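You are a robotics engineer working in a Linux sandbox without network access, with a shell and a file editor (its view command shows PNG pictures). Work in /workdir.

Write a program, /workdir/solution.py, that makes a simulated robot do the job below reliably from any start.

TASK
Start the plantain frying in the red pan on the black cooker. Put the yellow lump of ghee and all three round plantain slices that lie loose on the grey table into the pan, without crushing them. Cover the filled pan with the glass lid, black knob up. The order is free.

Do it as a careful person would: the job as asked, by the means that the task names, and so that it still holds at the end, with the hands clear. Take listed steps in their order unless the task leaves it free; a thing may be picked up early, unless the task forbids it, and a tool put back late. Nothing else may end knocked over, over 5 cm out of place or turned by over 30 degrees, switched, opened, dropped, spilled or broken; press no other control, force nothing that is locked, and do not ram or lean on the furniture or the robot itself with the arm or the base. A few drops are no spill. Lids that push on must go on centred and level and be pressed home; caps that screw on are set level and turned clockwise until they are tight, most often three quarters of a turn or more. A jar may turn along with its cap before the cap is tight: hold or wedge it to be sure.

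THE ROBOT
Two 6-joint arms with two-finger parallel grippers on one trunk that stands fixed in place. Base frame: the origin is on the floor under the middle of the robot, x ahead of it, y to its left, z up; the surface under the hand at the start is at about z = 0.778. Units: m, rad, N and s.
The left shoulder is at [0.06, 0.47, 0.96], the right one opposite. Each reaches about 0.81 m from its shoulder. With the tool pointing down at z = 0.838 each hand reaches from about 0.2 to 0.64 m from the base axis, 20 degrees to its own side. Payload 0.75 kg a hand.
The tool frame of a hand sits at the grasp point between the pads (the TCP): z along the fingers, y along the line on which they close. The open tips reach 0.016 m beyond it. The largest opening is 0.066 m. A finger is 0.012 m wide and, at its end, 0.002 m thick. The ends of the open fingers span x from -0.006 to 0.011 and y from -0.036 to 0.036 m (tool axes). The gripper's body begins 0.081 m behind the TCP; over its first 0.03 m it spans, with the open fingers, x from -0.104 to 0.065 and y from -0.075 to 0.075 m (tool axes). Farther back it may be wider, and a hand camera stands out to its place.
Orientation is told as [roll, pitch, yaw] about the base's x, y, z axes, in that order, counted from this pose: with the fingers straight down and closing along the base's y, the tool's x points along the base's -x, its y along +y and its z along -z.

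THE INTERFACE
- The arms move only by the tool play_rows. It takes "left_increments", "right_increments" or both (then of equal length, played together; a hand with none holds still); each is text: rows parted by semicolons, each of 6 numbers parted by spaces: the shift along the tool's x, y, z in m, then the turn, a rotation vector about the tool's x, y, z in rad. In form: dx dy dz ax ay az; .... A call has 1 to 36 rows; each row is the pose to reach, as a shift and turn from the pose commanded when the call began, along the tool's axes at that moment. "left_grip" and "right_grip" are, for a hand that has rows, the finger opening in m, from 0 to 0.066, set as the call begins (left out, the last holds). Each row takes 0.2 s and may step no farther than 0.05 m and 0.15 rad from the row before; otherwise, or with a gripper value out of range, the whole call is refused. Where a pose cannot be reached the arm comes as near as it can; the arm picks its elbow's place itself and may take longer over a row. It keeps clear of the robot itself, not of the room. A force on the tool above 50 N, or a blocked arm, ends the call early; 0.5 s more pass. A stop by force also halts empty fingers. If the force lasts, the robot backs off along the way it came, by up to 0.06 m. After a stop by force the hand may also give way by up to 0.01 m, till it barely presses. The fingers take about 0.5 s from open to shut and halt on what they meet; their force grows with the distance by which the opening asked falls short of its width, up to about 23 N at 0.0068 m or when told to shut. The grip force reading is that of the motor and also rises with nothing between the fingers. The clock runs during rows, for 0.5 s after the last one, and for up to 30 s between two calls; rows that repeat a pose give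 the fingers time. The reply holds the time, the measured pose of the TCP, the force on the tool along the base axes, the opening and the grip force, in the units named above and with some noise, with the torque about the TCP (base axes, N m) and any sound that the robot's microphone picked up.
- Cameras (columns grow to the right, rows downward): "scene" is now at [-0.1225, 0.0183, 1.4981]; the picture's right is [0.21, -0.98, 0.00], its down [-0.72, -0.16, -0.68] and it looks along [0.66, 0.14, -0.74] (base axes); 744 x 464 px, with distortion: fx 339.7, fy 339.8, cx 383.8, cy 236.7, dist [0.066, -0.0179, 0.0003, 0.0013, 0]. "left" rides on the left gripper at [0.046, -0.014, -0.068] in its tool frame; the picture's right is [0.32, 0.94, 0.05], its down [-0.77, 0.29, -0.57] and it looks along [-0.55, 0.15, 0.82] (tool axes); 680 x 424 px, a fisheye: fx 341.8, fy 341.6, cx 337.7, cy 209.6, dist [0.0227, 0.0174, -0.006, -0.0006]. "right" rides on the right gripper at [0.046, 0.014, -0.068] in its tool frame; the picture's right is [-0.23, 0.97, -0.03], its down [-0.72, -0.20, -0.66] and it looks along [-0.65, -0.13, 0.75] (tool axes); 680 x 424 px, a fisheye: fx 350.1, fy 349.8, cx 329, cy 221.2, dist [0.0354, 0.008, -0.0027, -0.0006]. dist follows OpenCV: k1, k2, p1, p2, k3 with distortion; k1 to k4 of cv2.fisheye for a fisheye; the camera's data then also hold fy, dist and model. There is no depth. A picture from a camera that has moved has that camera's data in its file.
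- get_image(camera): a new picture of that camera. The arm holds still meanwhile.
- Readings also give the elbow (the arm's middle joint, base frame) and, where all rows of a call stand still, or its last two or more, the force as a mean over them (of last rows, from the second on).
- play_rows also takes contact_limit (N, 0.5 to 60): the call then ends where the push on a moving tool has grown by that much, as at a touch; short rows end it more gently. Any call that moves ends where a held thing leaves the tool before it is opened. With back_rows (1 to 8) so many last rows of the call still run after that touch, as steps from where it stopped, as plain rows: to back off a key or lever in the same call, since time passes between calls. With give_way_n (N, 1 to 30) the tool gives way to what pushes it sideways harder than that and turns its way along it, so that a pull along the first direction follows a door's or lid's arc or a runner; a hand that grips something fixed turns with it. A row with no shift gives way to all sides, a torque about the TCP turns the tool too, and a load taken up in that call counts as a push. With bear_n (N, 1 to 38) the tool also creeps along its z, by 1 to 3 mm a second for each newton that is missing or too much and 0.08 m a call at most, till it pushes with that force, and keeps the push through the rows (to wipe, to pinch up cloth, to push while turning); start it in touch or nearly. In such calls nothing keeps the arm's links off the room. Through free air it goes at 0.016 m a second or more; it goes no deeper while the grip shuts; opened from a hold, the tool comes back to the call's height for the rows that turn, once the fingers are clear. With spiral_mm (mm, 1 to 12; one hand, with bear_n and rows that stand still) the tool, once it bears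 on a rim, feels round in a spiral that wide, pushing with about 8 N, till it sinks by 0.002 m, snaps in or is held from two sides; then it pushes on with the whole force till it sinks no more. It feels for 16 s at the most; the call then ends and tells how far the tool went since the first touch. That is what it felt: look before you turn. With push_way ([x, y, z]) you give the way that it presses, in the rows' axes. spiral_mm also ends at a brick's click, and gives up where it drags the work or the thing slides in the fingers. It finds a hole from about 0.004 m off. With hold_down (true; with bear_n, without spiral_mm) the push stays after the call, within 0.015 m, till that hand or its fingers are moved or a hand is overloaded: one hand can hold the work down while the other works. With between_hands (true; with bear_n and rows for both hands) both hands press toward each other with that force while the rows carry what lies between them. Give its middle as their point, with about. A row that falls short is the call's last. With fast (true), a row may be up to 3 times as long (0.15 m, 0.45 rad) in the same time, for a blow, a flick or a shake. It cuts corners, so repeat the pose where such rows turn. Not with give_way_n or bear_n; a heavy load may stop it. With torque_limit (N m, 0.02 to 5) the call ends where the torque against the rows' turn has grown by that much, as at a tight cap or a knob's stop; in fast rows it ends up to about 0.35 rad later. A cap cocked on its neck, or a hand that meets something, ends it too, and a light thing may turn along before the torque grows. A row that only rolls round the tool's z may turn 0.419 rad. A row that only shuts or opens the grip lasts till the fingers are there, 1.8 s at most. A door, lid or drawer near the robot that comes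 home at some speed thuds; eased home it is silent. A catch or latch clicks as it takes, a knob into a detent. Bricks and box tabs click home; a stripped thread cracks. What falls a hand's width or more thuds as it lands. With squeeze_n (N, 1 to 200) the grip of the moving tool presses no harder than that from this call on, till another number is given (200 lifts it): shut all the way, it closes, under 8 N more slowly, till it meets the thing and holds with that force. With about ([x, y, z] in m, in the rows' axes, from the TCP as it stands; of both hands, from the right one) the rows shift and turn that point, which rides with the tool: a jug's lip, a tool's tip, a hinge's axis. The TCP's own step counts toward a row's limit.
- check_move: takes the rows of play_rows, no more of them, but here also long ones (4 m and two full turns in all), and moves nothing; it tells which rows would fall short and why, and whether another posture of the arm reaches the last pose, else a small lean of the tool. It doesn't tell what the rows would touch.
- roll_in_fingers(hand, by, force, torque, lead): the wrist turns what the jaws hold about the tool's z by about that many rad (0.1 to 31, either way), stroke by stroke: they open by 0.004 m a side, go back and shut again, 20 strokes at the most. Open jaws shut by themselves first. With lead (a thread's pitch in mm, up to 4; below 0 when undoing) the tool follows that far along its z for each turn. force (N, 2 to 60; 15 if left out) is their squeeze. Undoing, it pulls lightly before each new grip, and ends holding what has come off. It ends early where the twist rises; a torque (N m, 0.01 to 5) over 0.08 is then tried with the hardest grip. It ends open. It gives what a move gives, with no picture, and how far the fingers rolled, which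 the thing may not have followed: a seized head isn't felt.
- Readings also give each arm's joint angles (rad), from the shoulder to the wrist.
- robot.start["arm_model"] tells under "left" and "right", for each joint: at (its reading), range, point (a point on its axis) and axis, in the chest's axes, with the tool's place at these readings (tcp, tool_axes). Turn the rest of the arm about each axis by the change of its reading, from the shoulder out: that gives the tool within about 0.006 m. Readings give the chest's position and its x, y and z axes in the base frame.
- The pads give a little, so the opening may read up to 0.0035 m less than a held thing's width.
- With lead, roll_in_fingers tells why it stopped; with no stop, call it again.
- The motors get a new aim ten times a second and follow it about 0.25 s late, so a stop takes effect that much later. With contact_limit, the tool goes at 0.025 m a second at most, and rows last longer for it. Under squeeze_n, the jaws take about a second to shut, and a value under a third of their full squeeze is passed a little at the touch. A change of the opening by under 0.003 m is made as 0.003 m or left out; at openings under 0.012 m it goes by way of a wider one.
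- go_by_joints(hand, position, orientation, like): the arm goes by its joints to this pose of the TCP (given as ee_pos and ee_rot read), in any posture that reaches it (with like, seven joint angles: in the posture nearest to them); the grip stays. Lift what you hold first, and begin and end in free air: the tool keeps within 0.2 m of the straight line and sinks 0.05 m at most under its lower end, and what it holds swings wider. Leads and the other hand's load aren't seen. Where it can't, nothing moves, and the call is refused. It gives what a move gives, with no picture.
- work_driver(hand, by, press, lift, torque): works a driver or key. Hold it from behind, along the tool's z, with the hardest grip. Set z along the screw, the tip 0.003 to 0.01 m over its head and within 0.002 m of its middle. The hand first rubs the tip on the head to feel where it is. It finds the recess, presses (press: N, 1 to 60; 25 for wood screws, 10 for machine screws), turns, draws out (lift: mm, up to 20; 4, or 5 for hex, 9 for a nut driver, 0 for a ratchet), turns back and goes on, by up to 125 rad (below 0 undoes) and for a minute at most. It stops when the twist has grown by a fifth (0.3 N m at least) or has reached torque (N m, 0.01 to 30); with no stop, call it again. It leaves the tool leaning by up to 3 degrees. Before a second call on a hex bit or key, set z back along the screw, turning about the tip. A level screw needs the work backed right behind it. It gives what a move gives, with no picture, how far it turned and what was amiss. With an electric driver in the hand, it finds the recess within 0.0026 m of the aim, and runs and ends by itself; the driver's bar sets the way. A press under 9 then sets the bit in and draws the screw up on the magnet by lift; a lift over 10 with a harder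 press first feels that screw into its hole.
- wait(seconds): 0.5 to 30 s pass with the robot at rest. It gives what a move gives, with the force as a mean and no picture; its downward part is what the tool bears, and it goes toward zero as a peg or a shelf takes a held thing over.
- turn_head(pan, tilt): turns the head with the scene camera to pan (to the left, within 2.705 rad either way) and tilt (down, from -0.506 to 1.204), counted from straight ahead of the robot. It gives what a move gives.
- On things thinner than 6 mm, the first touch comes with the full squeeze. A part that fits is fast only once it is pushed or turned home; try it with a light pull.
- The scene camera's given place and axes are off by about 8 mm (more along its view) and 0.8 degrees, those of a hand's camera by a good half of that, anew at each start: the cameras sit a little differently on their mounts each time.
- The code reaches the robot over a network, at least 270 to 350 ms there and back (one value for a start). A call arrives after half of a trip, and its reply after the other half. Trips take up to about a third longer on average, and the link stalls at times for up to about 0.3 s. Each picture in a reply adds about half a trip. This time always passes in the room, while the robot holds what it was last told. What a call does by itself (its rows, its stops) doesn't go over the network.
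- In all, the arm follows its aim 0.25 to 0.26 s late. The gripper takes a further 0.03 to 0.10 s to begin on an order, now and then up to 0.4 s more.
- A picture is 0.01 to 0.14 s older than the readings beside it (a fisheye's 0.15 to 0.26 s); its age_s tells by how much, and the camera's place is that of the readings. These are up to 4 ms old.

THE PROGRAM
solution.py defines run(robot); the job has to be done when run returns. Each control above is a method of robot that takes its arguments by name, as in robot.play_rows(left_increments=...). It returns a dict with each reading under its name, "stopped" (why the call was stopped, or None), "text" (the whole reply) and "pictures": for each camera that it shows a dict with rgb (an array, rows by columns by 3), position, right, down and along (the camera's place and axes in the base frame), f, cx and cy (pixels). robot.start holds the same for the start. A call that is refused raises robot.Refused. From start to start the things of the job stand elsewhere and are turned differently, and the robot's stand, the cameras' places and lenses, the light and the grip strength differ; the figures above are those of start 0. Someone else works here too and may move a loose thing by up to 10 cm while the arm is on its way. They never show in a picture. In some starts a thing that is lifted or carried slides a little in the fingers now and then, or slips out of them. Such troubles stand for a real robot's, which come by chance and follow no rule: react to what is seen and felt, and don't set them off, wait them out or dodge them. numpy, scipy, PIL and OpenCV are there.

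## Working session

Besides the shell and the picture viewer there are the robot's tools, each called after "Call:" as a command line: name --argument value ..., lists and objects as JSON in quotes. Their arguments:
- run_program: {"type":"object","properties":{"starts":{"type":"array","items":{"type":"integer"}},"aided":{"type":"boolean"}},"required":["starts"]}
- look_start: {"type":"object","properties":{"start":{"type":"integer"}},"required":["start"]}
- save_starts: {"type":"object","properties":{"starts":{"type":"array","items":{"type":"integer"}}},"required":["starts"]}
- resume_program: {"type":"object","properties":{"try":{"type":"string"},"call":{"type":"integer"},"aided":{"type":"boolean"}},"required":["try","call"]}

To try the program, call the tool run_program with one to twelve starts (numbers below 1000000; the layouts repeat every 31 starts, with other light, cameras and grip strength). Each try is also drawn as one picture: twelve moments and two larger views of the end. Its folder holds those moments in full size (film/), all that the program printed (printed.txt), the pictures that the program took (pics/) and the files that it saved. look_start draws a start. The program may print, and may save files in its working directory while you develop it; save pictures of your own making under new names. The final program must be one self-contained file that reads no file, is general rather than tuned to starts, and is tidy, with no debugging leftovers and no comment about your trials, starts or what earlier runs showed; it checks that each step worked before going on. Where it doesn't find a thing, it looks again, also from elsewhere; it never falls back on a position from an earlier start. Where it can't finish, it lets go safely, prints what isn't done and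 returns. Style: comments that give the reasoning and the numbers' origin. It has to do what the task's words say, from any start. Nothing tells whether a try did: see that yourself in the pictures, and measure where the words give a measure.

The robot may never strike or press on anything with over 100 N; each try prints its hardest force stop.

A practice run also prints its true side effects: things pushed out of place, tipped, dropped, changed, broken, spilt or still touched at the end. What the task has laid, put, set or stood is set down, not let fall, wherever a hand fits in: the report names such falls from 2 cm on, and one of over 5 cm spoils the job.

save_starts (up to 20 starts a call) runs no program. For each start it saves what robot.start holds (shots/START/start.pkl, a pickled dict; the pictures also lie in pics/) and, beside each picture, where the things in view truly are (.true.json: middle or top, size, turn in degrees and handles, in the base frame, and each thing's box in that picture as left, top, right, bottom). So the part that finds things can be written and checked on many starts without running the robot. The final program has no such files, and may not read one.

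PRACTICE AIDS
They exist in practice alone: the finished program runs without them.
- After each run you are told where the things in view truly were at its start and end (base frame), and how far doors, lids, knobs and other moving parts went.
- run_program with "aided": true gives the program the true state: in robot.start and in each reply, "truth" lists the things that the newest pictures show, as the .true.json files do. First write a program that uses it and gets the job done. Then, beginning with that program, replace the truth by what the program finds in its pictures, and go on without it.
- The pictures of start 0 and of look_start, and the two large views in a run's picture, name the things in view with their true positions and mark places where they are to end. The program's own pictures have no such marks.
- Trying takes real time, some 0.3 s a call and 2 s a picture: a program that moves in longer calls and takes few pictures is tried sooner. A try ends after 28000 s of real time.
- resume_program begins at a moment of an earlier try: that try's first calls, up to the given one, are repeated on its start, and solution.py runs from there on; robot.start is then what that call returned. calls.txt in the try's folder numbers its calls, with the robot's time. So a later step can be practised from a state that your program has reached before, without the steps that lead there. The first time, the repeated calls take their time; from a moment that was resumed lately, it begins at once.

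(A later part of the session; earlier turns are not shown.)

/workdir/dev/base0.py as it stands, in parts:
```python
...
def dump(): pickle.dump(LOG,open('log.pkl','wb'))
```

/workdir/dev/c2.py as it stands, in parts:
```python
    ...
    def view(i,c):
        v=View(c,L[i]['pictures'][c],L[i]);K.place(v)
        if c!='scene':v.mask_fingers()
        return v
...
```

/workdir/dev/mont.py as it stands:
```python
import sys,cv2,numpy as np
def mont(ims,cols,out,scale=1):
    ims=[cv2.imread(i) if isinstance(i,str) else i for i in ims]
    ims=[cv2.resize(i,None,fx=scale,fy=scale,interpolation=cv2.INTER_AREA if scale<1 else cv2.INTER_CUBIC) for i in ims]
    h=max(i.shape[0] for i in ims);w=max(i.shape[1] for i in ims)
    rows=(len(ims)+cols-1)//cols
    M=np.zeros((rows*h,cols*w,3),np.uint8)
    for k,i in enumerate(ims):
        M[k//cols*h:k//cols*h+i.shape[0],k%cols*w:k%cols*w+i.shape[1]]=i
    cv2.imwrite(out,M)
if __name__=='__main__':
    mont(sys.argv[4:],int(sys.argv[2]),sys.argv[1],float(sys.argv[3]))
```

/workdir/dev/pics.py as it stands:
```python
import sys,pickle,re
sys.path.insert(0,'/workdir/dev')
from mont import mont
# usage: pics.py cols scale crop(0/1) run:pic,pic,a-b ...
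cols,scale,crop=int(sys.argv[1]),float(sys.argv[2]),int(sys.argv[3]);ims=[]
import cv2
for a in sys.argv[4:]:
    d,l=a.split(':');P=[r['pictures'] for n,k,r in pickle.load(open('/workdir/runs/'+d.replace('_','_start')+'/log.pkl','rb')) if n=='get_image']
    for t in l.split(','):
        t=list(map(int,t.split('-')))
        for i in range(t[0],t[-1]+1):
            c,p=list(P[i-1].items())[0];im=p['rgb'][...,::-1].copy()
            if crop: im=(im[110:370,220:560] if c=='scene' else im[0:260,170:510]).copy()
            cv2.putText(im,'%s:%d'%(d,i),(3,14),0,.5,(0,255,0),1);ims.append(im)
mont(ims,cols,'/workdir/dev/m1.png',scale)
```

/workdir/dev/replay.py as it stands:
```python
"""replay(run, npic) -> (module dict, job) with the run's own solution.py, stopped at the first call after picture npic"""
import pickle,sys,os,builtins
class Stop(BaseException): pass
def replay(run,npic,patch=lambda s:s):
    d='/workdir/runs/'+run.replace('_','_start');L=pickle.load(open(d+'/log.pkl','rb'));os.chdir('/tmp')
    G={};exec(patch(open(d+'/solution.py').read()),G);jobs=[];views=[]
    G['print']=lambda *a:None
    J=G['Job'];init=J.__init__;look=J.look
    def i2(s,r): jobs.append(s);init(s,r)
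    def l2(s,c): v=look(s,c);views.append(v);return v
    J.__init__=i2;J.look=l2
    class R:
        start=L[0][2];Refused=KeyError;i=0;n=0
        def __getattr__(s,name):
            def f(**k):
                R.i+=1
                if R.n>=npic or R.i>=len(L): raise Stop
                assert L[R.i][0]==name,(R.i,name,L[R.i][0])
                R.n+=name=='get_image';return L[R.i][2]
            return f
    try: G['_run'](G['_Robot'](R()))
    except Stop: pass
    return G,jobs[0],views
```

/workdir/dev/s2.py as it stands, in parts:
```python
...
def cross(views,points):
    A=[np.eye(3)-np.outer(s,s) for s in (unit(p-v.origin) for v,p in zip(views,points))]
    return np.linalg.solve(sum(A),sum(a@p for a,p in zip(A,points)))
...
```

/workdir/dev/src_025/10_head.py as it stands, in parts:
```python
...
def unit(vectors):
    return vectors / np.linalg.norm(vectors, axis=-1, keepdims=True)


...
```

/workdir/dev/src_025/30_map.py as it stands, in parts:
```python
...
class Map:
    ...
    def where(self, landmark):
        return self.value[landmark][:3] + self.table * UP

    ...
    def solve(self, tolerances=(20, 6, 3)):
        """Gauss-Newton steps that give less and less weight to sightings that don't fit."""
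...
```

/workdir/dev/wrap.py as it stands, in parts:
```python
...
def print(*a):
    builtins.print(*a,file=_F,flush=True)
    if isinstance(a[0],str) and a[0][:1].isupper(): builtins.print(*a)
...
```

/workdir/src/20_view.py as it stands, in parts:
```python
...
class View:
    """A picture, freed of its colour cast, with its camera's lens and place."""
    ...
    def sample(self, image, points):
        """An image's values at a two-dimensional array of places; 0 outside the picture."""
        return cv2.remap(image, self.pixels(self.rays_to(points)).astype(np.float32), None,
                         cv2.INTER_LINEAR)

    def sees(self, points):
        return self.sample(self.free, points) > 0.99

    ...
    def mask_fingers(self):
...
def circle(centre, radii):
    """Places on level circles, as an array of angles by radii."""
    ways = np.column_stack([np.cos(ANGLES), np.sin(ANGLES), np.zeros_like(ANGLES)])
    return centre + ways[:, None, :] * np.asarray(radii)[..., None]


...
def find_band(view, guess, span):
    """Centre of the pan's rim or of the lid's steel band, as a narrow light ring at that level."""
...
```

View /workdir/runs/029_start7/film.png

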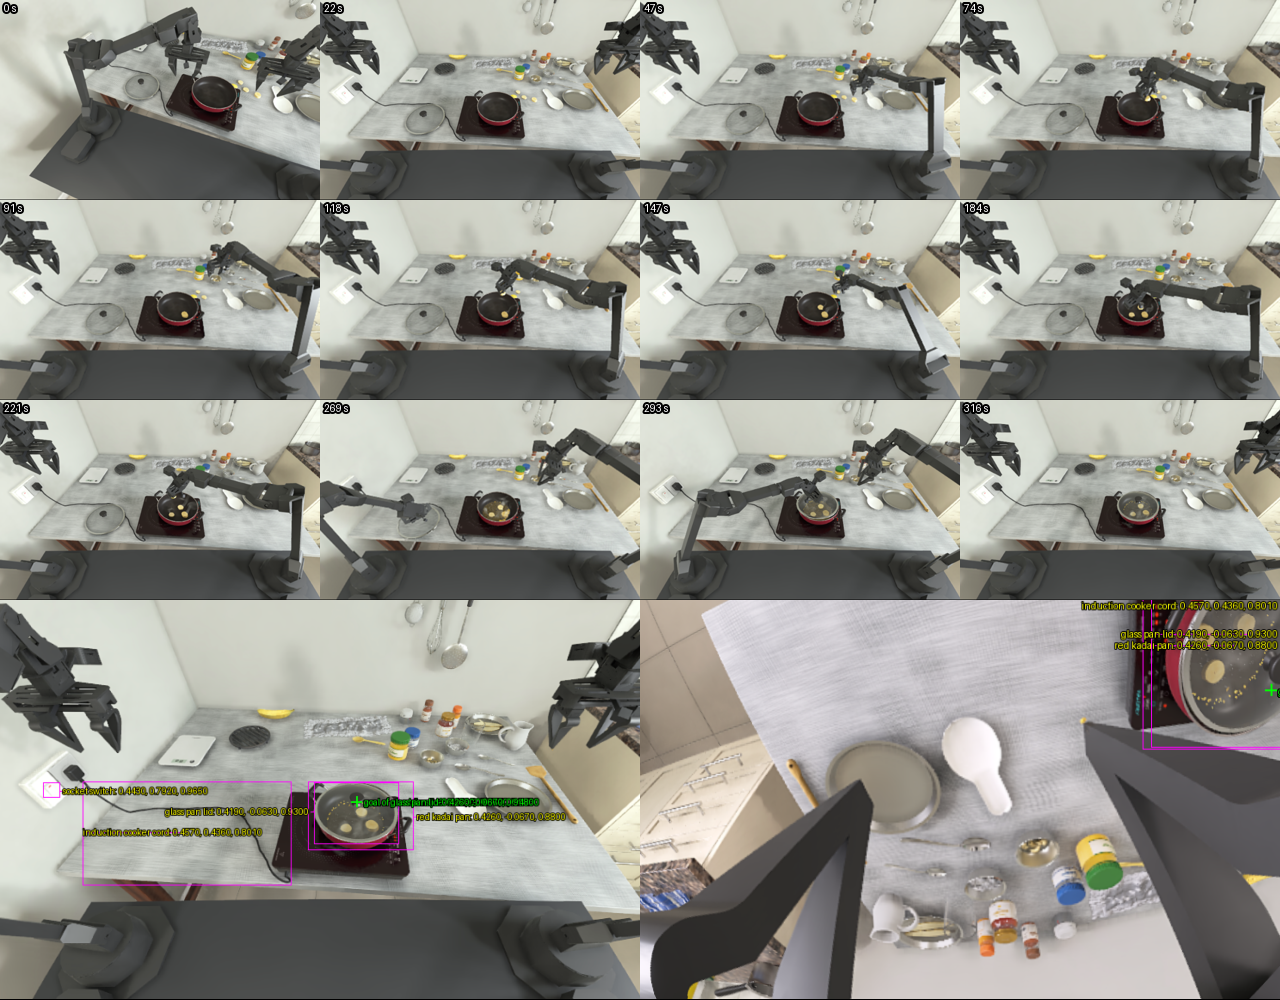

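```bash
cd /workdir && cat dev/k1.py | head -40; cat > dev/t1.py <<'E'
import pickle,glob,numpy as np,sys,os
from scipy.spatial.transform import Rotation
np.set_printoptions(precision=1,suppress=True,linewidth=200)
DOWN=np.diag([-1.,1,-1])
for d in sys.argv[1:]:
    if not os.path.exists(d+'/log.pkl'): continue
    L=pickle.load(open(d+'/log.pkl','rb'))
    grip=None;done=False
    for i,(n,k,r) in enumerate(L):
        if 'left_ee_pos' in r: last=r
        if n=='play_rows' and k.get('left_grip')==0.0: grip=r;done=False
        T={t['name']:t for t in r.get('truth') or []}
        l=T.get('glass pan lid')
        if grip and l and not done and 'red kadai pan' in T and np.hypot(*(np.array(l['centre'])-T['red kadai pan']['centre'])[:2])<.03:
            done=True
            if d==sys.argv[1]: print(l)
            A=Rotation.from_euler('xyz',last['left_ee_rot']).as_matrix()@DOWN
            A0=Rotation.from_euler('xyz',grip['left_ee_rot']).as_matrix()@DOWN
            az=np.arctan2(-A[0,1],A[1,1]);az0=np.arctan2(-A0[0,1],A0[1,1]);out=np.array([np.cos(az),np.sin(az),0]);side=np.cross([0,0,1],out)
            nread=A@A0.T@[0,0,1]
            v=np.array(l['handles'][0])-l['centre']
            print(d[5:],'lean %.2f'%np.arccos(-A[2,2]),'daz %.2f'%(az-az0),'tilt',l['tilt'],'knob off out/side mm',1000*np.array([v@out,v@side,v[2]]),'read tilt',np.degrees([nread@out,nread@side]),'q',np.array(grip['left_joint angles'])[4:].round(2).tolist(),np.array(last['left_joint angles'])[4:].round(2).tolist())
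E
python dev/t1.py runs/029_start* runs/027_start* runs/026_start* runs/024_start* runs/023_start* runs/017_start* runs/016_start*
```

```text
import sys,re,cv2,numpy as np,pickle
sys.path.insert(0,'/workdir/dev')
from replay import replay
from mont import mont
ims=[];O=[]
for run in sys.argv[1:]:
    t=open('/workdir/runs/'+run.replace('_','_start')+'/trace.txt').read()
    n=int(re.search(r'gripped knob[^\n]*\n  \[pic (\d+)',t).group(1))
    G,job,views=replay(run,n);W=job.map;k=W.where(W.knob)
    for v,half in ((views[-2],75),(views[-1],130)):
        W.place(v);im=np.clip(v.rgb[...,::-1]*230,0,255).astype(np.uint8).copy()
        c=v.pixels(v.rays_to(k));s=300/(2*half)
        M=np.array([[s,0,150-s*c[0]],[0,s,170-s*c[1]]]);im=cv2.warpAffine(im,M,(300,300))
        for dz,col in ((0,(0,0,255)),):
            for p in v.pixels(v.rays_to(G['circle'](k+dz*G['UP'],[0.021])[:,0])): cv2.circle(im,tuple(np.rint(M@[*p,1]).astype(int)),1,col,-1)
        for side in (1,-1):
            for p in v.finger_pixels(side)[:8]: cv2.circle(im,tuple(np.rint(M@[*p,1]).astype(int)),2,(0,255,0),-1)
        cv2.putText(im,run,(3,14),0,.5,(255,0,0),1);ims.append(im)
    p,a=views[-1].true_tool;print(run,'seat',((k-p)@a*1000).round(1),'err',((k-G['_T']['glass pan lid']['handles'][0])*1000).round(1))
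mont(ims,6,'/workdir/dev/m1.png',1)
{'name': 'glass pan lid', 'centre': [0.406, -0.014, 1.01], 'size': [0.248, 0.248, 0.061], 'yaw': -103.0, 'tilt': 2, 'foot_top_z': [0.972, 1.047], 'handles': [[0.406, -0.013, 1.033]]}
029_start12 lean 0.45 daz -1.70 tilt 2 knob off out/side mm [-0.8  0.6 23. ] read tilt [5.  2.5] q [-0.81, 0.7, 1.61] [-0.02, 1.22, -0.01]
029_start26 lean 0.43 daz 0.16 tilt 3 knob off out/side mm [ 0.8 -0.6 23. ] read tilt [ 0.  -4.2] q [0.7, 0.61, -1.6] [-0.05, 1.25, -0.01]
029_start4 lean 0.26 daz -1.38 tilt 4 knob off out/side mm [-0.1  1.4 23. ] read tilt [-0.4  3.4] q [-0.24, 0.55, 0.71] [0.05, 1.46, 0.01]
029_start7 lean 0.66 daz -1.79 tilt 6 knob off out/side mm [ 1.7  2.5 23. ] read tilt [5.1 0.4] q [-1.13, 0.83, 2.26] [-0.03, 0.97, 0.02]
029_start78 lean 0.44 daz -1.79 tilt 1 knob off out/side mm [ 0.6  0.8 24. ] read tilt [-1.7  1.1] q [-0.65, 0.52, 1.45] [0.04, 1.23, 0.02]
029_start9 lean 0.33 daz -1.53 tilt 2 knob off out/side mm [ 0.7  0.7 24. ] read tilt [-0.2  1.4] q [-0.39, 0.52, 0.94] [0.02, 1.4, 0.01]
027_start107 lean 0.66 daz -1.81 tilt 1 knob off out/side mm [-0.7  0.7 23. ] read tilt [3.3 2.8] q [-1.0, 0.87, 2.03] [0.01, 1.04, 0.02]
027_start18 lean 0.67 daz -1.48 tilt 3 knob off out/side mm [-0.1  1.4 24. ] read tilt [3.3 0.1] q [-1.03, 0.79, 1.87] [-0.03, 1.04, 0.0]
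027_start25 lean 0.68 daz -1.72 tilt 3 knob off out/side mm [ 1.4  0.2 24. ] read tilt [ 3.5 -0.4] q [-1.06, 0.79, 1.89] [-0.04, 0.99, -0.02]
027_start27 lean 0.73 daz -1.70 tilt 2 knob off out/side mm [ 0.  0. 23.] read tilt [-3.1  1.9] q [-1.07, 0.78, 2.31] [0.04, 1.07, 0.04]
027_start29 lean 0.59 daz 0.45 tilt 1 knob off out/side mm [ 0.9 -0.5 24. ] read tilt [ 0.8 -3.9] q [0.98, 0.74, -2.16] [-0.05, 1.05, 0.0]
027_start30 lean 0.55 daz -1.56 tilt 2 knob off out/side mm [ 0.6  0.8 23. ] read tilt [3.1 1.2] q [-0.94, 0.68, 1.78] [-0.02, 1.13, 0.02]
027_start65 lean 0.49 daz -1.76 tilt 2 knob off out/side mm [ 0.7 -0.7 24. ] read tilt [-1.7  2.1] q [-0.64, 0.59, 1.42] [0.06, 1.18, 0.02]
027_start90 lean 0.60 daz -1.64 tilt 2 knob off out/side mm [ 0.  0. 24.] read tilt [1.2 1.2] q [-1.03, 0.71, 2.14] [0.0, 1.05, 0.02]
026_start22 lean 0.65 daz -1.64 tilt 2 knob off out/side mm [-0.7  0.7 23. ] read tilt [2.2 2.4] q [-0.92, 0.83, 1.78] [0.03, 1.02, 0.0]
024_start78 lean 0.44 daz -1.79 tilt 2 knob off out/side mm [ 0.  0. 23.] read tilt [-1.7  1.2] q [-0.63, 0.53, 1.44] [0.04, 1.22, 0.02]
023_start78 lean 0.44 daz -1.79 tilt 3 knob off out/side mm [-0.1  1.4 23. ] read tilt [-1.3  1. ] q [-0.65, 0.51, 1.45] [0.04, 1.22, 0.02]
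023_start78 lean 0.42 daz 0.00 tilt 3 knob off out/side mm [ 0.7  0.8 24. ] read tilt [ 0. -0.] q [0.04, 1.0, 0.03] [0.04, 1.0, 0.03]
023_start78 lean 0.41 daz 0.00 tilt 4 knob off out/side mm [ 0.7  0.8 24. ] read tilt [-0.  0.] q [0.03, 1.0, 0.04] [0.03, 1.0, 0.04]
017_start10 lean 0.24 daz -0.93 tilt 2 knob off out/side mm [-1.4 -0.3 24. ] read tilt [-1.4 -0.2] q [-0.01, 0.51, 0.01] [-0.01, 1.49, 0.01]
017_start11 lean 0.51 daz -1.50 tilt 1 knob off out/side mm [ 1.4  0.2 24. ] read tilt [4.1 2.8] q [-0.77, 0.72, 1.41] [-0.02, 1.14, 0.0]
017_start12 lean 0.45 daz -1.69 tilt 2 knob off out/side mm [ 0.  0. 23.] read tilt [5.  2.7] q [-0.82, 0.7, 1.62] [-0.02, 1.22, 0.0]
017_start17 lean 0.20 daz -0.81 tilt 2 knob off out/side mm [-0.7 -0.7 24. ] read tilt [-0.7  0.1] q [-0.02, 0.51, 0.04] [-0.01, 1.53, 0.02]
017_start34 lean 0.50 daz -1.76 tilt 2 knob off out/side mm [-0.7  0.7 24. ] read tilt [-0.6  2.6] q [-0.69, 0.61, 1.47] [0.06, 1.14, 0.03]
017_start47 lean 0.44 daz -1.79 tilt 2 knob off out/side mm [ 0.  0. 23.] read tilt [-1.5  1.3] q [-0.64, 0.53, 1.45] [0.04, 1.24, 0.03]
017_start54 lean 0.56 daz 0.29 tilt 1 knob off out/side mm [ 0.  0. 23.] read tilt [-1.6 -2.2] q [0.91, 0.64, -1.93] [-0.03, 1.12, 0.01]
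017_start59 lean 0.57 daz -1.64 tilt 3 knob off out/side mm [ 0.6  2.1 24. ] read tilt [-0.1  3.5] q [-0.92, 0.72, 2.0] [0.0, 1.1, 0.02]
017_start9 lean 0.33 daz -1.60 tilt 3 knob off out/side mm [-0.1  1.4 24. ] read tilt [0.1 1.5] q [-0.4, 0.52, 0.96] [0.02, 1.4, 0.03]
016_start13 lean 0.53 daz -1.54 tilt 3 knob off out/side mm [-0.7  0.7 23. ] read tilt [ 3.2 -3.5] q [-0.94, 0.63, 1.82] [-0.08, 1.15, 0.08]
016_start14 lean 0.65 daz -1.84 tilt 1 knob off out/side mm [ 0.  0. 23.] read tilt [4.2 2.1] q [-1.0, 0.88, 2.05] [0.01, 1.06, 0.02]
016_start21 lean 0.64 daz -1.68 tilt 2 knob off out/side mm [-0.   1.4 24. ] read tilt [4.1 3. ] q [-0.97, 0.83, 1.84] [0.01, 1.06, -0.02]
016_start28 lean 0.57 daz -1.74 tilt 5 knob off out/side mm [ 0.6  2.2 23. ] read tilt [1.2 4.9] q [-0.93, 0.77, 2.04] [0.02, 1.09, -0.03]
016_start3 lean 0.48 daz -1.91 tilt 2 knob off out/side mm [ 0.  0. 24.] read tilt [-1.9  3.4] q [-0.69, 0.61, 1.56] [0.06, 1.2, -0.01]
016_start4 lean 0.27 daz -1.37 tilt 1 knob off out/side mm [-0.8  0.6 23. ] read tilt [-0.3  3.3] q [-0.24, 0.55, 0.7] [0.05, 1.46, 0.01]
```

```bash
cd /workdir && cat dev/replay.py dev/s1.py dev/lidonly.py; python dev/pics.py 2 1 0 029_7:44,45,48,49,56,57
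```

```text
"""replay(run, npic) -> (module dict, job) with the run's own solution.py, stopped at the first call after picture npic"""
import pickle,sys,os,builtins
class Stop(BaseException): pass
def replay(run,npic,patch=lambda s:s):
    d='/workdir/runs/'+run.replace('_','_start');L=pickle.load(open(d+'/log.pkl','rb'));os.chdir('/tmp')
    G={};exec(patch(open(d+'/solution.py').read()),G);jobs=[];views=[]
    G['print']=lambda *a:None
    J=G['Job'];init=J.__init__;look=J.look
    def i2(s,r): jobs.append(s);init(s,r)
    def l2(s,c): v=look(s,c);views.append(v);return v
    J.__init__=i2;J.look=l2
    class R:
        start=L[0][2];Refused=KeyError;i=0;n=0
        def __getattr__(s,name):
            def f(**k):
                R.i+=1
                if R.n>=npic or R.i>=len(L): raise Stop
                assert L[R.i][0]==name,(R.i,name,L[R.i][0])
                R.n+=name=='get_image';return L[R.i][2]
            return f
    try: G['_run'](G['_Robot'](R()))
    except Stop: pass
    return G,jobs[0],views
import sys,pickle,numpy as np
sys.path.insert(0,'/workdir')
from solution import *
np.set_printoptions(precision=1,suppress=True,linewidth=200)
O=pickle.load(open('/workdir/dev/s1.pkl','rb'))
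def mk(v):
    w=View('scene',v['pic'],None);w.camera=v['camera'];w.origin,w.axes=v['origin'],v['axes'];w.free=v['free'].astype(np.float32);return w
def cross(views,points):
    A=[np.eye(3)-np.outer(s,s) for s in (unit(p-v.origin) for v,p in zip(views,points))]
    x=np.linalg.solve(sum(A),sum(a@p for a,p in zip(A,points)))
    return x,np.linalg.norm(A[0]@(x-points[0]))*2
E=[]
for name,S in O:
    tag,vs,pan,pose,l,p0=S[0];V=[mk(v) for v in vs]
    rays=[v.rays_to(find_band(v,pan,.01)) for v in V];print(name)
    for tag,vs,pan,pose,l,p in S[2:]:
        V=[mk(v) for v in vs];true=np.array(l['centre'])-p0['centre']-[0,0,.047]
        bias=[v.on_level(r,pan[2])-pan for v,r in zip(V,rays)]
        x=pan+(0.03 if tag in('hover','lifted') else .005)*UP
        for i in range(2): x,miss=cross(V,[find_band(v,x,.05 if i==0 else .01)-b for v,b in zip(V,bias)])
        e=x-pan-LID_RISE*UP-true;E.append(e)
        print('  %-7s'%tag,'true',true*1e3,'t',l['tilt'],'err',e*1e3,'miss %.1f'%(miss*1e3))
E=np.array(E)*1e3;print(E.mean(0),E.std(0),abs(E-E.mean(0)).max(0))

def _run(robot):
    job=Job(robot);job.survey_cooker();job.look_into_pan();print('Covered',job.cover())
```

View /workdir/dev/m1.png

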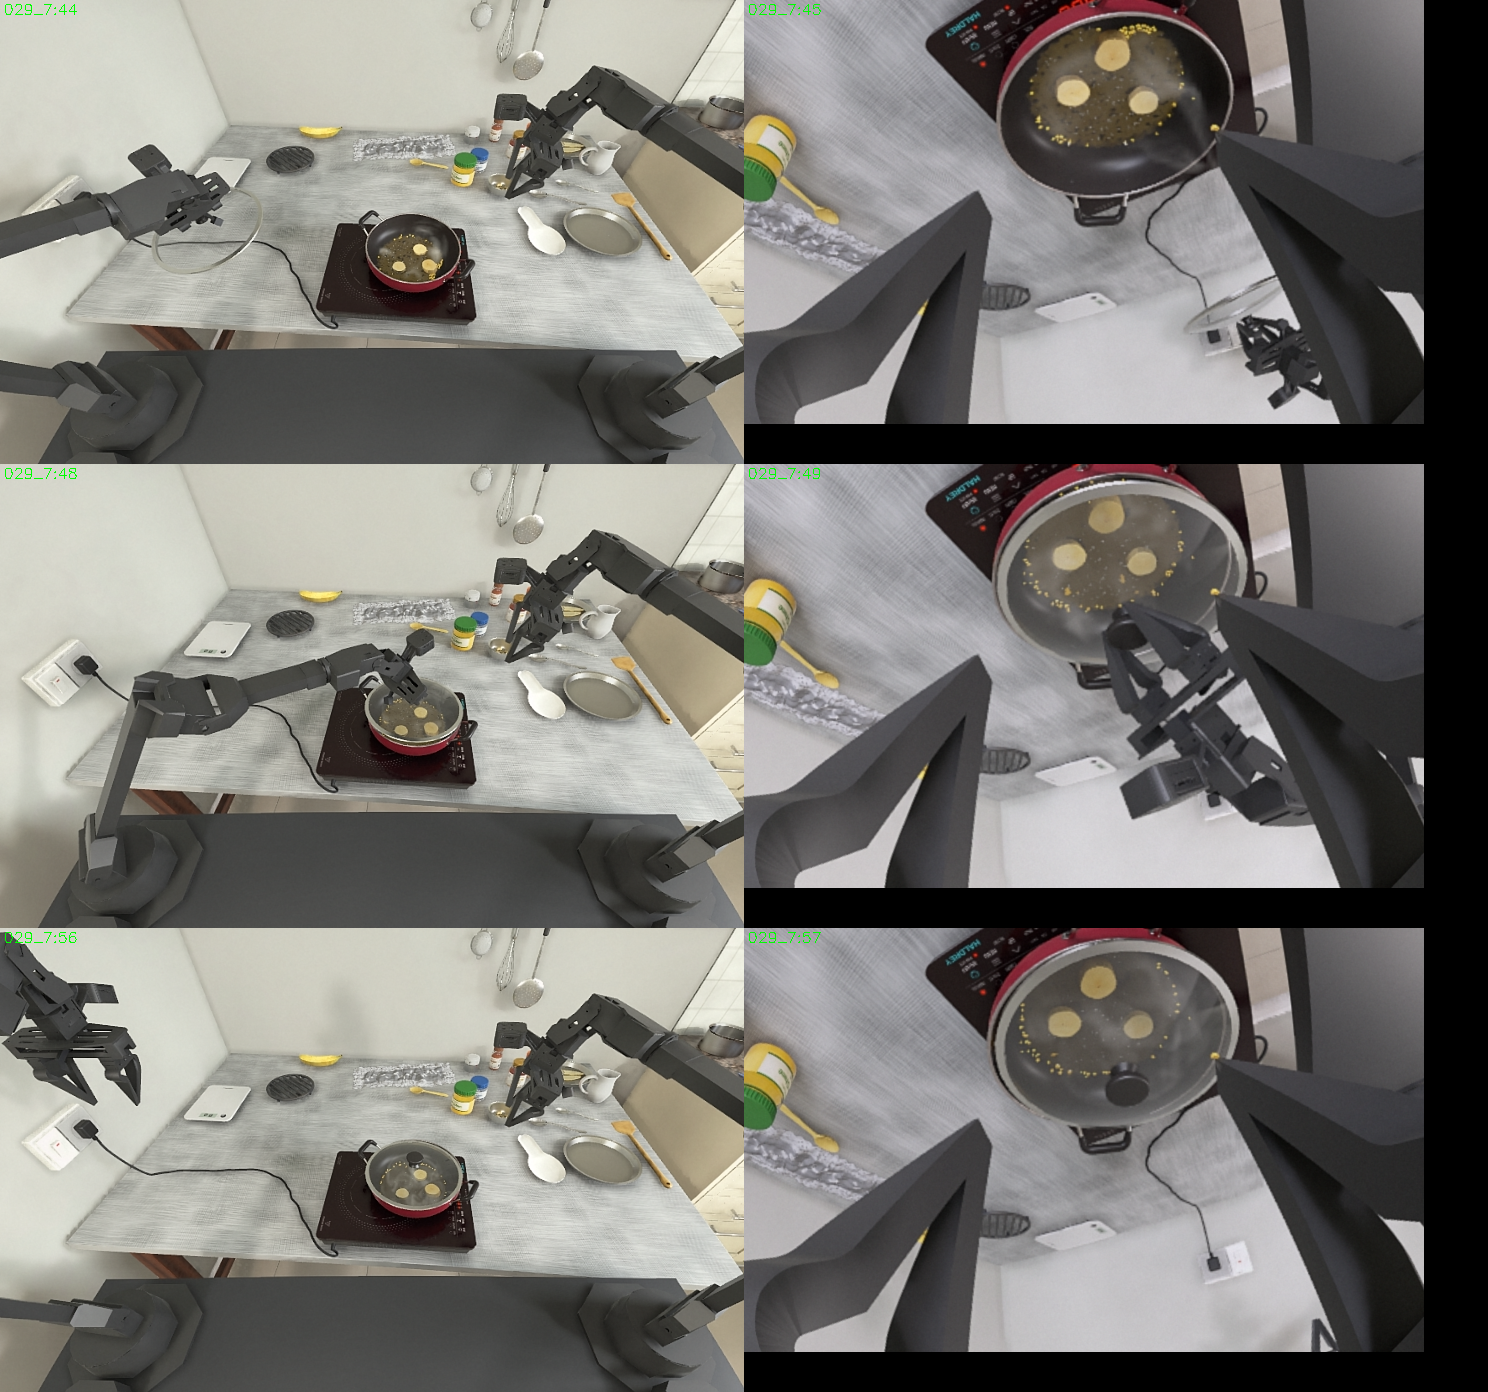

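```bash
cd /workdir; cat > dev/s2a.py <<'E'
# collect the stereo pairs of the lid phase
import pickle,glob,numpy as np,sys
O=[]
for d in sorted(glob.glob('runs/029_start*')+glob.glob('runs/027_start*')+glob.glob('runs/026_start*')):
    L=pickle.load(open(d+'/log.pkl','rb'));S=[];grip=False;T={}
    for i,(n,k,r) in enumerate(L):
        if 'left_ee_pos' in r: last={a:b for a,b in r.items() if a not in('pictures','truth')}
        if n=='play_rows' and k.get('left_grip')==0.0: grip=True
        T.update({t['name']:t for t in r.get('truth') or []})
        if grip and n=='get_image' and k['camera']=='right' and L[i-1][0]=='get_image':
            S.append((L[i-1][2]['pictures']['scene'],r['pictures']['right'],last,T['glass pan lid'],T['red kadai pan']))
    if S: O.append((d[5:],S));print(d,len(S))
pickle.dump(O,open('dev/s2.pkl','wb'))
E
python dev/s2a.py
cat > dev/s2.py <<'E'
import sys,pickle,numpy as np,builtins
sys.path.insert(0,'/workdir')
exec(''.join(l for f in ('10_head','20_view') for l in open('/workdir/src/%s.py'%f)))
np.set_printoptions(precision=1,suppress=True,linewidth=200)
O=pickle.load(open('/workdir/dev/s2.pkl','rb'))
def mk(s):
    a,b=View('scene',s[0],s[2]),View('right',s[1],s[2]);b.true_tool=b.tool;b.mask_fingers();return a,b
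def trace_wall(view, rim):
    radii = np.arange(0.10, 0.19, 0.0005)
    places = circle(rim, radii)
    red, green, blue = cv2.split(view.sample(view.rgb, places))
    redness = np.clip(red - 1.3*np.maximum(green, blue),0,1)
    slope = ndimage.gaussian_filter1d(redness, 3, axis=1, order=1, mode="nearest")
    best=slope.argmin(axis=1);rows=np.arange(len(best))
    clear = (slope.min(axis=1) < -0.008) & view.sees(places)[rows,np.minimum(best+10,len(radii)-1)]
    return np.where(clear, radii[best], np.nan)
def shift(A,B):
    d=np.concatenate(B)-np.concatenate(A);W=np.tile(circle(np.zeros(3),[1.0])[:,0,:2],(len(A),1));ok=np.isfinite(d);d,W=d[ok],W[ok];x=np.zeros(2)
    for sc in np.geomspace(.02,.001,8):
        w=W.T/(1+((d-W@x)/sc)**2);x=np.linalg.solve(w@W+1e-3*np.eye(2),w@d)
    return x,ok.sum(),(abs(d-W@x)<.0015).sum()
if __name__=='__main__':
  for name,S in O:
    p0=np.array(S[0][4]['centre']);rim=p0+[0,0,.02];V=mk(S[0]);rims=[find_band(v,rim,.04) for v in V]
    A=[trace_wall(v,r) for v,r in zip(V,rims)];o=''
    for s in S[1:]:
        B=[trace_wall(v,r) for v,r in zip(mk(s),rims)];x,n,m=shift(A,B)
        o+=' %s=%s %d/%d'%(x*1e3,np.rint((np.array(s[4]['centre'])-p0)[:2]*1e3).astype(int),m,n)
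    print(name,[int(np.isfinite(a).sum()) for a in A],o)
E
python dev/s2.py
```

```text
runs/026_start22 5
runs/027_start107 7
runs/027_start18 7
runs/027_start25 6
runs/027_start27 6
runs/027_start29 6
runs/027_start30 6
runs/027_start65 7
runs/027_start90 6
runs/029_start12 4
runs/029_start26 7
runs/029_start4 5
runs/029_start7 7
runs/029_start78 5
runs/029_start9 4
026_start22 [41, 31]  [-0.1  0.1]=[0 0] 69/70 [ 0.2 -0.4]=[0 0] 61/64 [ 0.2 -0.5]=[0 0] 62/66 [ 0.3 -0.5]=[0 0] 63/66
027_start107 [42, 30]  [ 0.  -0.1]=[0 0] 65/71 [ 0.2 -0.1]=[0 0] 66/69 [ 0.2 -0.1]=[0 0] 65/69 [ 0.3 -0.7]=[ 0 -1] 63/68 [ 0.3 -0.6]=[ 0 -1] 58/69 [ 0.2 -0.7]=[ 0 -1] 63/69
027_start18 [42, 29]  [ 0.1 -0. ]=[0 0] 63/70 [2.3 0.4]=[1 1] 50/66 [ 0.8 -0.5]=[1 0] 58/65 [ 0.7 -0.4]=[1 0] 60/67 [ 0.6 -0.6]=[1 0] 54/64 [-2.  -0.9]=[-2  0] 44/60
027_start25 [46, 7]  [0. 0.]=[0 0] 47/52 [ 0.5 -0.6]=[ 0 -1] 29/43 [ 1.2 -1. ]=[ 1 -1] 28/45 [ 0.7 -1. ]=[ 1 -1] 30/44 [ 0.7 -0.9]=[ 1 -1] 33/44
027_start27 [48, 17]  [ 0.  -0.1]=[0 0] 44/54 [-0.  -0.2]=[0 0] 44/52 [ 0.2 -0.6]=[0 0] 48/56 [ 0.2 -0.4]=[0 0] 48/54 [ 0.2 -0.4]=[0 0] 53/56
027_start29 [43, 31]  [-0.1  0. ]=[0 0] 68/72 [-0.  -0.3]=[1 0] 56/63 [ 0.  -0.2]=[1 0] 56/63 [ 0.1 -0.4]=[1 0] 54/64 [-0.  -0.3]=[1 0] 51/60
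027_start30 [44, 23]  [ 0.  -0.1]=[0 0] 63/65 [ 0.4 -0.6]=[0 0] 51/59 [ 0.3 -0.4]=[ 0 -1] 48/58 [ 0.1 -0.3]=[ 0 -1] 53/59 [ 0.3 -0.4]=[0 0] 57/61
027_start65 [34, 18]  [-0.2 -0.2]=[0 0] 51/52 [ 0.2 -0.7]=[0 0] 37/42 [-0.2 -0.6]=[0 0] 37/41 [-0.  -0.6]=[0 0] 39/41 [-0.  -0.7]=[0 0] 41/42 [ 1.  -0.4]=[1 0] 40/47
027_start90 [41, 32]  [ 0.2 -0.1]=[0 0] 59/72 [1.3 0. ]=[1 0] 50/68 [ 1.3 -0. ]=[1 0] 55/69 [1.4 0.2]=[1 0] 46/65 [1. 0.]=[1 0] 48/66
029_start12 [47, 12]  [0.1 0.2]=[0 0] 43/55 [ 1.2 -0.1]=[ 1 -1] 36/50 [ 0.4 -0.3]=[ 1 -1] 38/51
029_start26 [50, 9]  [-0.1  0. ]=[0 0] 54/59 [-0.1 -0.5]=[0 0] 44/49 [-0.2 -0.5]=[0 0] 42/48 [-0.1 -0.3]=[0 0] 43/50 [-0.8 -0.2]=[-1  0] 45/51 [-0.7 -0. ]=[0 0] 44/49
029_start4 [40, 32]  [-0.1  0.1]=[0 0] 71/72 [3.  1.1]=[1 0] 58/69 [1.4 0.7]=[0 0] 62/68 [-0.  -0.1]=[0 0] 64/64
029_start7 [40, 24]  [0.1 0.2]=[0 0] 62/63 [ 1.9 -3.4]=[ 2 -4] 38/59 [ 5.9 -5.1]=[ 7 -6] 36/62 [ 6.4 -5.3]=[ 7 -6] 30/59 [ 6.2 -5.4]=[ 7 -6] 31/54 [ 6.1 -5.7]=[ 7 -6] 25/52
029_start78 [41, 21]  [0.2 0.1]=[0 0] 55/60 [ 4. -1.]=[ 4 -2] 39/57 [ 2.6 -0.3]=[ 3 -1] 47/58 [ 2.5 -0.3]=[ 3 -1] 51/59
029_start9 [43, 11]  [-0.1  0.2]=[0 0] 45/53 [ 1.  -0.8]=[ 2 -1] 34/48 [ 0.9 -0.8]=[ 2 -1] 31/47
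```

```bash
cd /workdir && cat > dev/s3.py <<'E'
exec(open('/workdir/dev/s2.py').read().split("if __name__")[0])
from scipy import optimize
import time
def offset_of(V,rims,seat,rise):
    offset=rise*UP
    for span in (0.05, 0.01):
        normal, pull = np.zeros((3, 3)), np.zeros(3)
        for view, rim in zip(V, rims):
            seen = find_band(view, rim + LID_RISE * UP + offset, span) - rim - LID_RISE * UP
            sight = unit(seat + seen - view.origin)
            across = np.eye(3) - np.outer(sight, sight)
            normal, pull = normal + across, pull + across @ seen
        offset = np.linalg.solve(normal, pull)
    return offset
def fit(V,rims,offset):
    ims=[]
    for v,rim in zip(V,rims):
        px=v.lens[0,0]/np.linalg.norm(rim-v.origin)
        disc=cv2.getStructuringElement(cv2.MORPH_ELLIPSE,(int(.023*px)|1,)*2)
        ims.append(cv2.GaussianBlur(np.minimum(cv2.morphologyEx(v.rgb[...,2].copy(),cv2.MORPH_TOPHAT,disc),.6),(0,0),.002*px))
    ring=circle(np.zeros(3),LID_RADIUS+np.array([-.002,0,.002]))
    def cost(p):
        pts=ring+p[:3]+LID_RISE*UP+(ring[...,:2]@p[3:]/LID_RADIUS)[...,None]*UP
        return -sum(v.sample(im,pts+r).mean() for v,im,r in zip(V,ims,rims))
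    x0=np.r_[offset,0,0]
    r=optimize.minimize(cost,x0,method='Nelder-Mead',options=dict(initial_simplex=np.vstack([x0,x0+.004*np.eye(5)]),xatol=1e-4,fatol=1e-3))
    return r.x
E0=[];E1=[];TT=[]
for name,S in O:
    p0=np.array(S[0][4]['centre']);rim=p0+[0,0,.02];V=mk(S[0]);rims=[find_band(v,rim,.04) for v in V]
    print(name)
    for j,s in enumerate(S[1:]):
        V=mk(s);true=np.array(s[3]['centre'])-p0-[0,0,.047]
        o=offset_of(V,rims,rim,.04*(j==0));t=time.time();x=fit(V,rims,o);t=time.time()-t
        k=np.array(s[3]['handles'][0])-s[3]['centre']
        E0.append(o-true);E1.append(x[:3]-true);tl=np.degrees(np.hypot(*x[3:])/LID_RADIUS);TT.append(tl-s[3]['tilt'])
        if j<2 or j==len(S)-2 or name=='029_start7':print('  true',true*1e3,'err',(o-true)*1e3,'fit err',(x[:3]-true)*1e3,'slope',np.degrees(x[3:]/LID_RADIUS),'%.1f'%tl,'true',s[3]['tilt'],np.degrees(-k[:2]/k[2]))
for E in (E0,E1): E=np.array(E)*1e3;print(E.mean(0),E.std(0),abs(E).max(0))
print(np.mean(TT),np.std(TT),t)
E
python dev/s3.py
```

```text
026_start22
  true [-9. -2. 26.] err [1.  0.3 0.3] fit err [-0.1 -0.9  0.3] slope [1.6 0.3] 1.6 true 2 [-0.  -2.5]
  true [ 2. -1.  0.] err [-0.1 -0.9 -2.1] fit err [ 0.2 -1.1  1.9] slope [3.  2.2] 3.7 true 0 [-0. -0.]
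  true [ 1. -1.  0.] err [ 0.6 -0.9 -1.3] fit err [ 0.6 -0.7  2.4] slope [2.5 2.3] 3.4 true 0 [-0. -0.]
027_start107
  true [-6.  2. 33.] err [-1.4  0.9 -0.9] fit err [-0.8  2.6 -9.1] slope [-5.6 -0.5] 5.6 true 1 [-2.4 -0. ]
  true [5. 0. 6.] err [-1.2  0.3 -2.7] fit err [ 0.4  1.3 -5. ] slope [-2.1 -0.8] 2.3 true 1 [-0. -0.]
  true [ 2. -2.  3.] err [-0.  -0.1 -3.6] fit err [ 1.3  0.9 -4.3] slope [ 0.2 -1.3] 1.3 true 2 [ 2.5 -0. ]
027_start18
  true [-3.  2. 22.] err [ 0.1 -0.5 -3.3] fit err [ 0.6 -0.7 -4.3] slope [-0.4 -1. ] 1.1 true 4 [-4.8 -2.4]
  true [4. 1. 1.] err [-0.4  0.4 -2.1] fit err [-1.9 -0.3 -0.7] slope [1.1 0.3] 1.1 true 1 [-0. -0.]
  true [-3. -1. -1.] err [-0.4 -0.2 -1. ] fit err [-2.  -1.1  1. ] slope [1.5 0.8] 1.7 true 0 [-0. -0.]
027_start25
  true [-6. -1. 35.] err [-4.   0.7  2.5] fit err [-3.7  0.8  2.1] slope [-1.2  1. ] 1.6 true 3 [-2.4  2.4]
  true [ 2. -2. -0.] err [ 0.9  1.5 -1.7] fit err [-0.3  0.9 -0.3] slope [ 1.7 -0.8] 1.9 true 0 [-0. -0.]
  true [ 1. -1. -0.] err [ 0.3  0.6 -0.3] fit err [-0.3  0.2  0.1] slope [1.4 0. ] 1.4 true 0 [-0. -0.]
027_start27
  true [-6. -1.  4.] err [ 1.  -0.8  1.7] fit err [-0.4 -0.6  0.1] slope [-0.2 -0.8] 0.8 true 1 [-2.5 -0. ]
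  true [-5. -2.  4.] err [-0.4 -0.5 -0.1] fit err [-0.8 -0.3 -0.5] slope [-0.7 -0.8] 1.1 true 2 [-2.5 -0. ]
  true [0. 1. 0.] err [ 0.9  0.2 -0.6] fit err [-0.   0.1  0.3] slope [ 0.9 -0.3] 0.9 true 0 [-0. -0.]
027_start29
  true [ 1.  3. 44.] err [ 1.7  1.9 -0.1] fit err [ 4.8  3.4 -3.5] slope [ 0.4 -3.1] 3.1 true 1 [-0. -0.]
  true [ 1. -2. -1.] err [0.3 1.  1.3] fit err [ 2.1  2.5 -4.2] slope [-3.6 -3.6] 5.1 true 0 [-0. -0.]
  true [ 0. -1. -1.] err [0.5 0.8 1.6] fit err [ 2.   2.3 -3.7] slope [-4.  -3.5] 5.3 true 0 [-0. -0.]
027_start30
  true [ 0.  3. 36.] err [ 3.2 -0.1 -4.8] fit err [ 3.6  0.2 -6.6] slope [-1.  -1.5] 1.8 true 2 [-2.4 -0. ]
  true [ 2. -1. -0.] err [ 0.9  0.1 -0.9] fit err [ 1.1 -0.6  0.6] slope [-1.3  0.9] 1.6 true 0 [-0. -0.]
  true [-1.  1. -1.] err [ 1.5  0.2 -0.4] fit err [ 1.5 -0.3  0.7] slope [-0.3  0.9] 0.9 true 0 [-0. -0.]
027_start65
  true [-2.  6. 35.] err [-0.9  1.1 -4. ] fit err [-2.5  2.3 -6.2] slope [-4.   3.4] 5.3 true 3 [-2.4  2.4]
  true [ 0. -3.  3.] err [-0.2  1.4 -0.8] fit err [-0.8  0.2  0.2] slope [0.8 2.8] 2.9 true 2 [-0.   2.4]
  true [2. 1. 0.] err [ 0.8  0.1 -1.5] fit err [-0.  -0.8 -0.9] slope [1.  0.7] 1.2 true 0 [-0. -0.]
027_start90
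  true [-3.  2. 44.] err [ 1.1 -0.3 -2.6] fit err [ 2.   1.1 -4.1] slope [ 0.3 -0.9] 1.0 true 2 [-0. -0.]
  true [ 3.  0. -0.] err [ 0.6  1.1 -2.6] fit err [ 1.2  2.  -3.2] slope [ 0.9 -1.1] 1.4 true 0 [-0. -0.]
  true [ 0.  1. -0.] err [ 1.3  0.1 -2. ] fit err [ 1.7  1.1 -2.4] slope [ 0.8 -0.9] 1.2 true 0 [-0. -0.]
029_start12
  true [-2.  1. 40.] err [-1.5 -0.   1.6] fit err [-3.4  0.1 -6.4] slope [-4.5 -1.5] 4.8 true 2 [-0. -0.]
  true [ 3. -1.  1.] err [-0.5  1.  -0.1] fit err [-1.2 -0.   0.9] slope [0.3 0.2] 0.4 true 1 [-0. -0.]
  true [ 3. -1.  0.] err [-0.   0.4 -0.7] fit err [-1.3 -0.1  2.4] slope [0.3 0.9] 1.0 true 0 [-0. -0.]
029_start26
  true [ 2.  5. 47.] err [  3.4   0.  -12.3] fit err [  1.3   1.2 -11.2] slope [-3.3  1. ] 3.4 true 4 [-0.  5.]
  true [ 0. -3.  3.] err [ 1.   1.8 -1. ] fit err [0.3 0.2 2.4] slope [1.2 2.6] 2.9 true 2 [-0. -0.]
  true [-1.  0.  0.] err [-1.8  0.5  1.5] fit err [-1.1 -0.4  1.7] slope [0.2 1. ] 1.0 true 0 [-0. -0.]
029_start4
  true [-6.  3. 41.] err [2.9 0.1 1.5] fit err [ 3.   0.8 -1.4] slope [-3.  -0.1] 3.0 true 3 [-2.5 -2.5]
  true [4. 1. 2.] err [ 1.4  0.6 -2.5] fit err [ 1.9  1.7 -4.1] slope [-3.9 -0.8] 4.0 true 2 [-2.5 -2.5]
  true [-1. -1. -1.] err [ 1.4  0.1 -1. ] fit err [2.1 2.  1.8] slope [-2.   3.7] 4.2 true 0 [-0. -0.]
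029_start7
  true [-4.  3. 52.] err [-4.4  0.5  2.5] fit err [-6.9  3.4 -6.8] slope [-8.7  1.3] 8.8 true 6 [-5. -0.]
  true [ 0. -1. 12.] err [-4.1  0.1  2. ] fit err [-3.7  0.6 -1.2] slope [-3.9  0.7] 3.9 true 6 [-5. -0.]
  true [ 6.  3. 11.] err [-4.6 -0.4  2.9] fit err [-4.2  0.6 -0.4] slope [-3.5  0.7] 3.6 true 6 [-4.8 -0. ]
  true [ 6.  5. 10.] err [-4.2  0.4  1.2] fit err [-4.1  1.  -0.5] slope [-3.3  1.4] 3.6 true 5 [-4.8  2.4]
  true [0. 0. 5.] err [-3.1  1.1 -0.1] fit err [-2.4  0.9 -1. ] slope [-1.5  0.8] 1.7 true 4 [-4.8 -0. ]
  true [ 0. -2.  3.] err [-2.4  1.3 -0.5] fit err [-1.7  1.3 -1.1] slope [-0.8  0.7] 1.0 true 2 [-2.4 -0. ]
029_start78
  true [-2. -3. 38.] err [ 1.3  0.7 -0.6] fit err [-0.4 -0.4  0.6] slope [1.6 1.8] 2.4 true 2 [-2.4 -0. ]
  true [ 6. -2.  0.] err [ 1.   0.3 -0.6] fit err [ 0.  -0.9  3.2] slope [4.1 1.7] 4.5 true 1 [-0. -0.]
  true [ 2.  1. -1.] err [1.1 0.6 0.5] fit err [-0.6 -1.   4.1] slope [2.6 1.6] 3.0 true 0 [-0. -0.]
029_start9
  true [-2.  0. 38.] err [ 3.1  0.2 -0.5] fit err [ 5.1 -0.3 -4.9] slope [ 2.4 -1.6] 2.8 true 2 [-2.5 -2.5]
  true [ 3. -1. -1.] err [ 1.5  0.1 -0.1] fit err [-0.2 -1.4  0.7] slope [0.  1.3] 1.3 true 0 [-0. -0.]
  true [ 3. -1. -1.] err [1.6 0.1 0.1] fit err [-0.1 -1.3  2.3] slope [0.8 1.8] 2.0 true 0 [-0. -0.]
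[ 0.1  0.5 -1. ] [1.6 0.6 2.1] [ 4.6  1.9 12.3]
[-0.1  0.4 -1.2] [2.  1.1 3.1] [ 6.9  3.4 11.2]
1.2842585016836674 1.7810086217063335 0.02959895133972168
```

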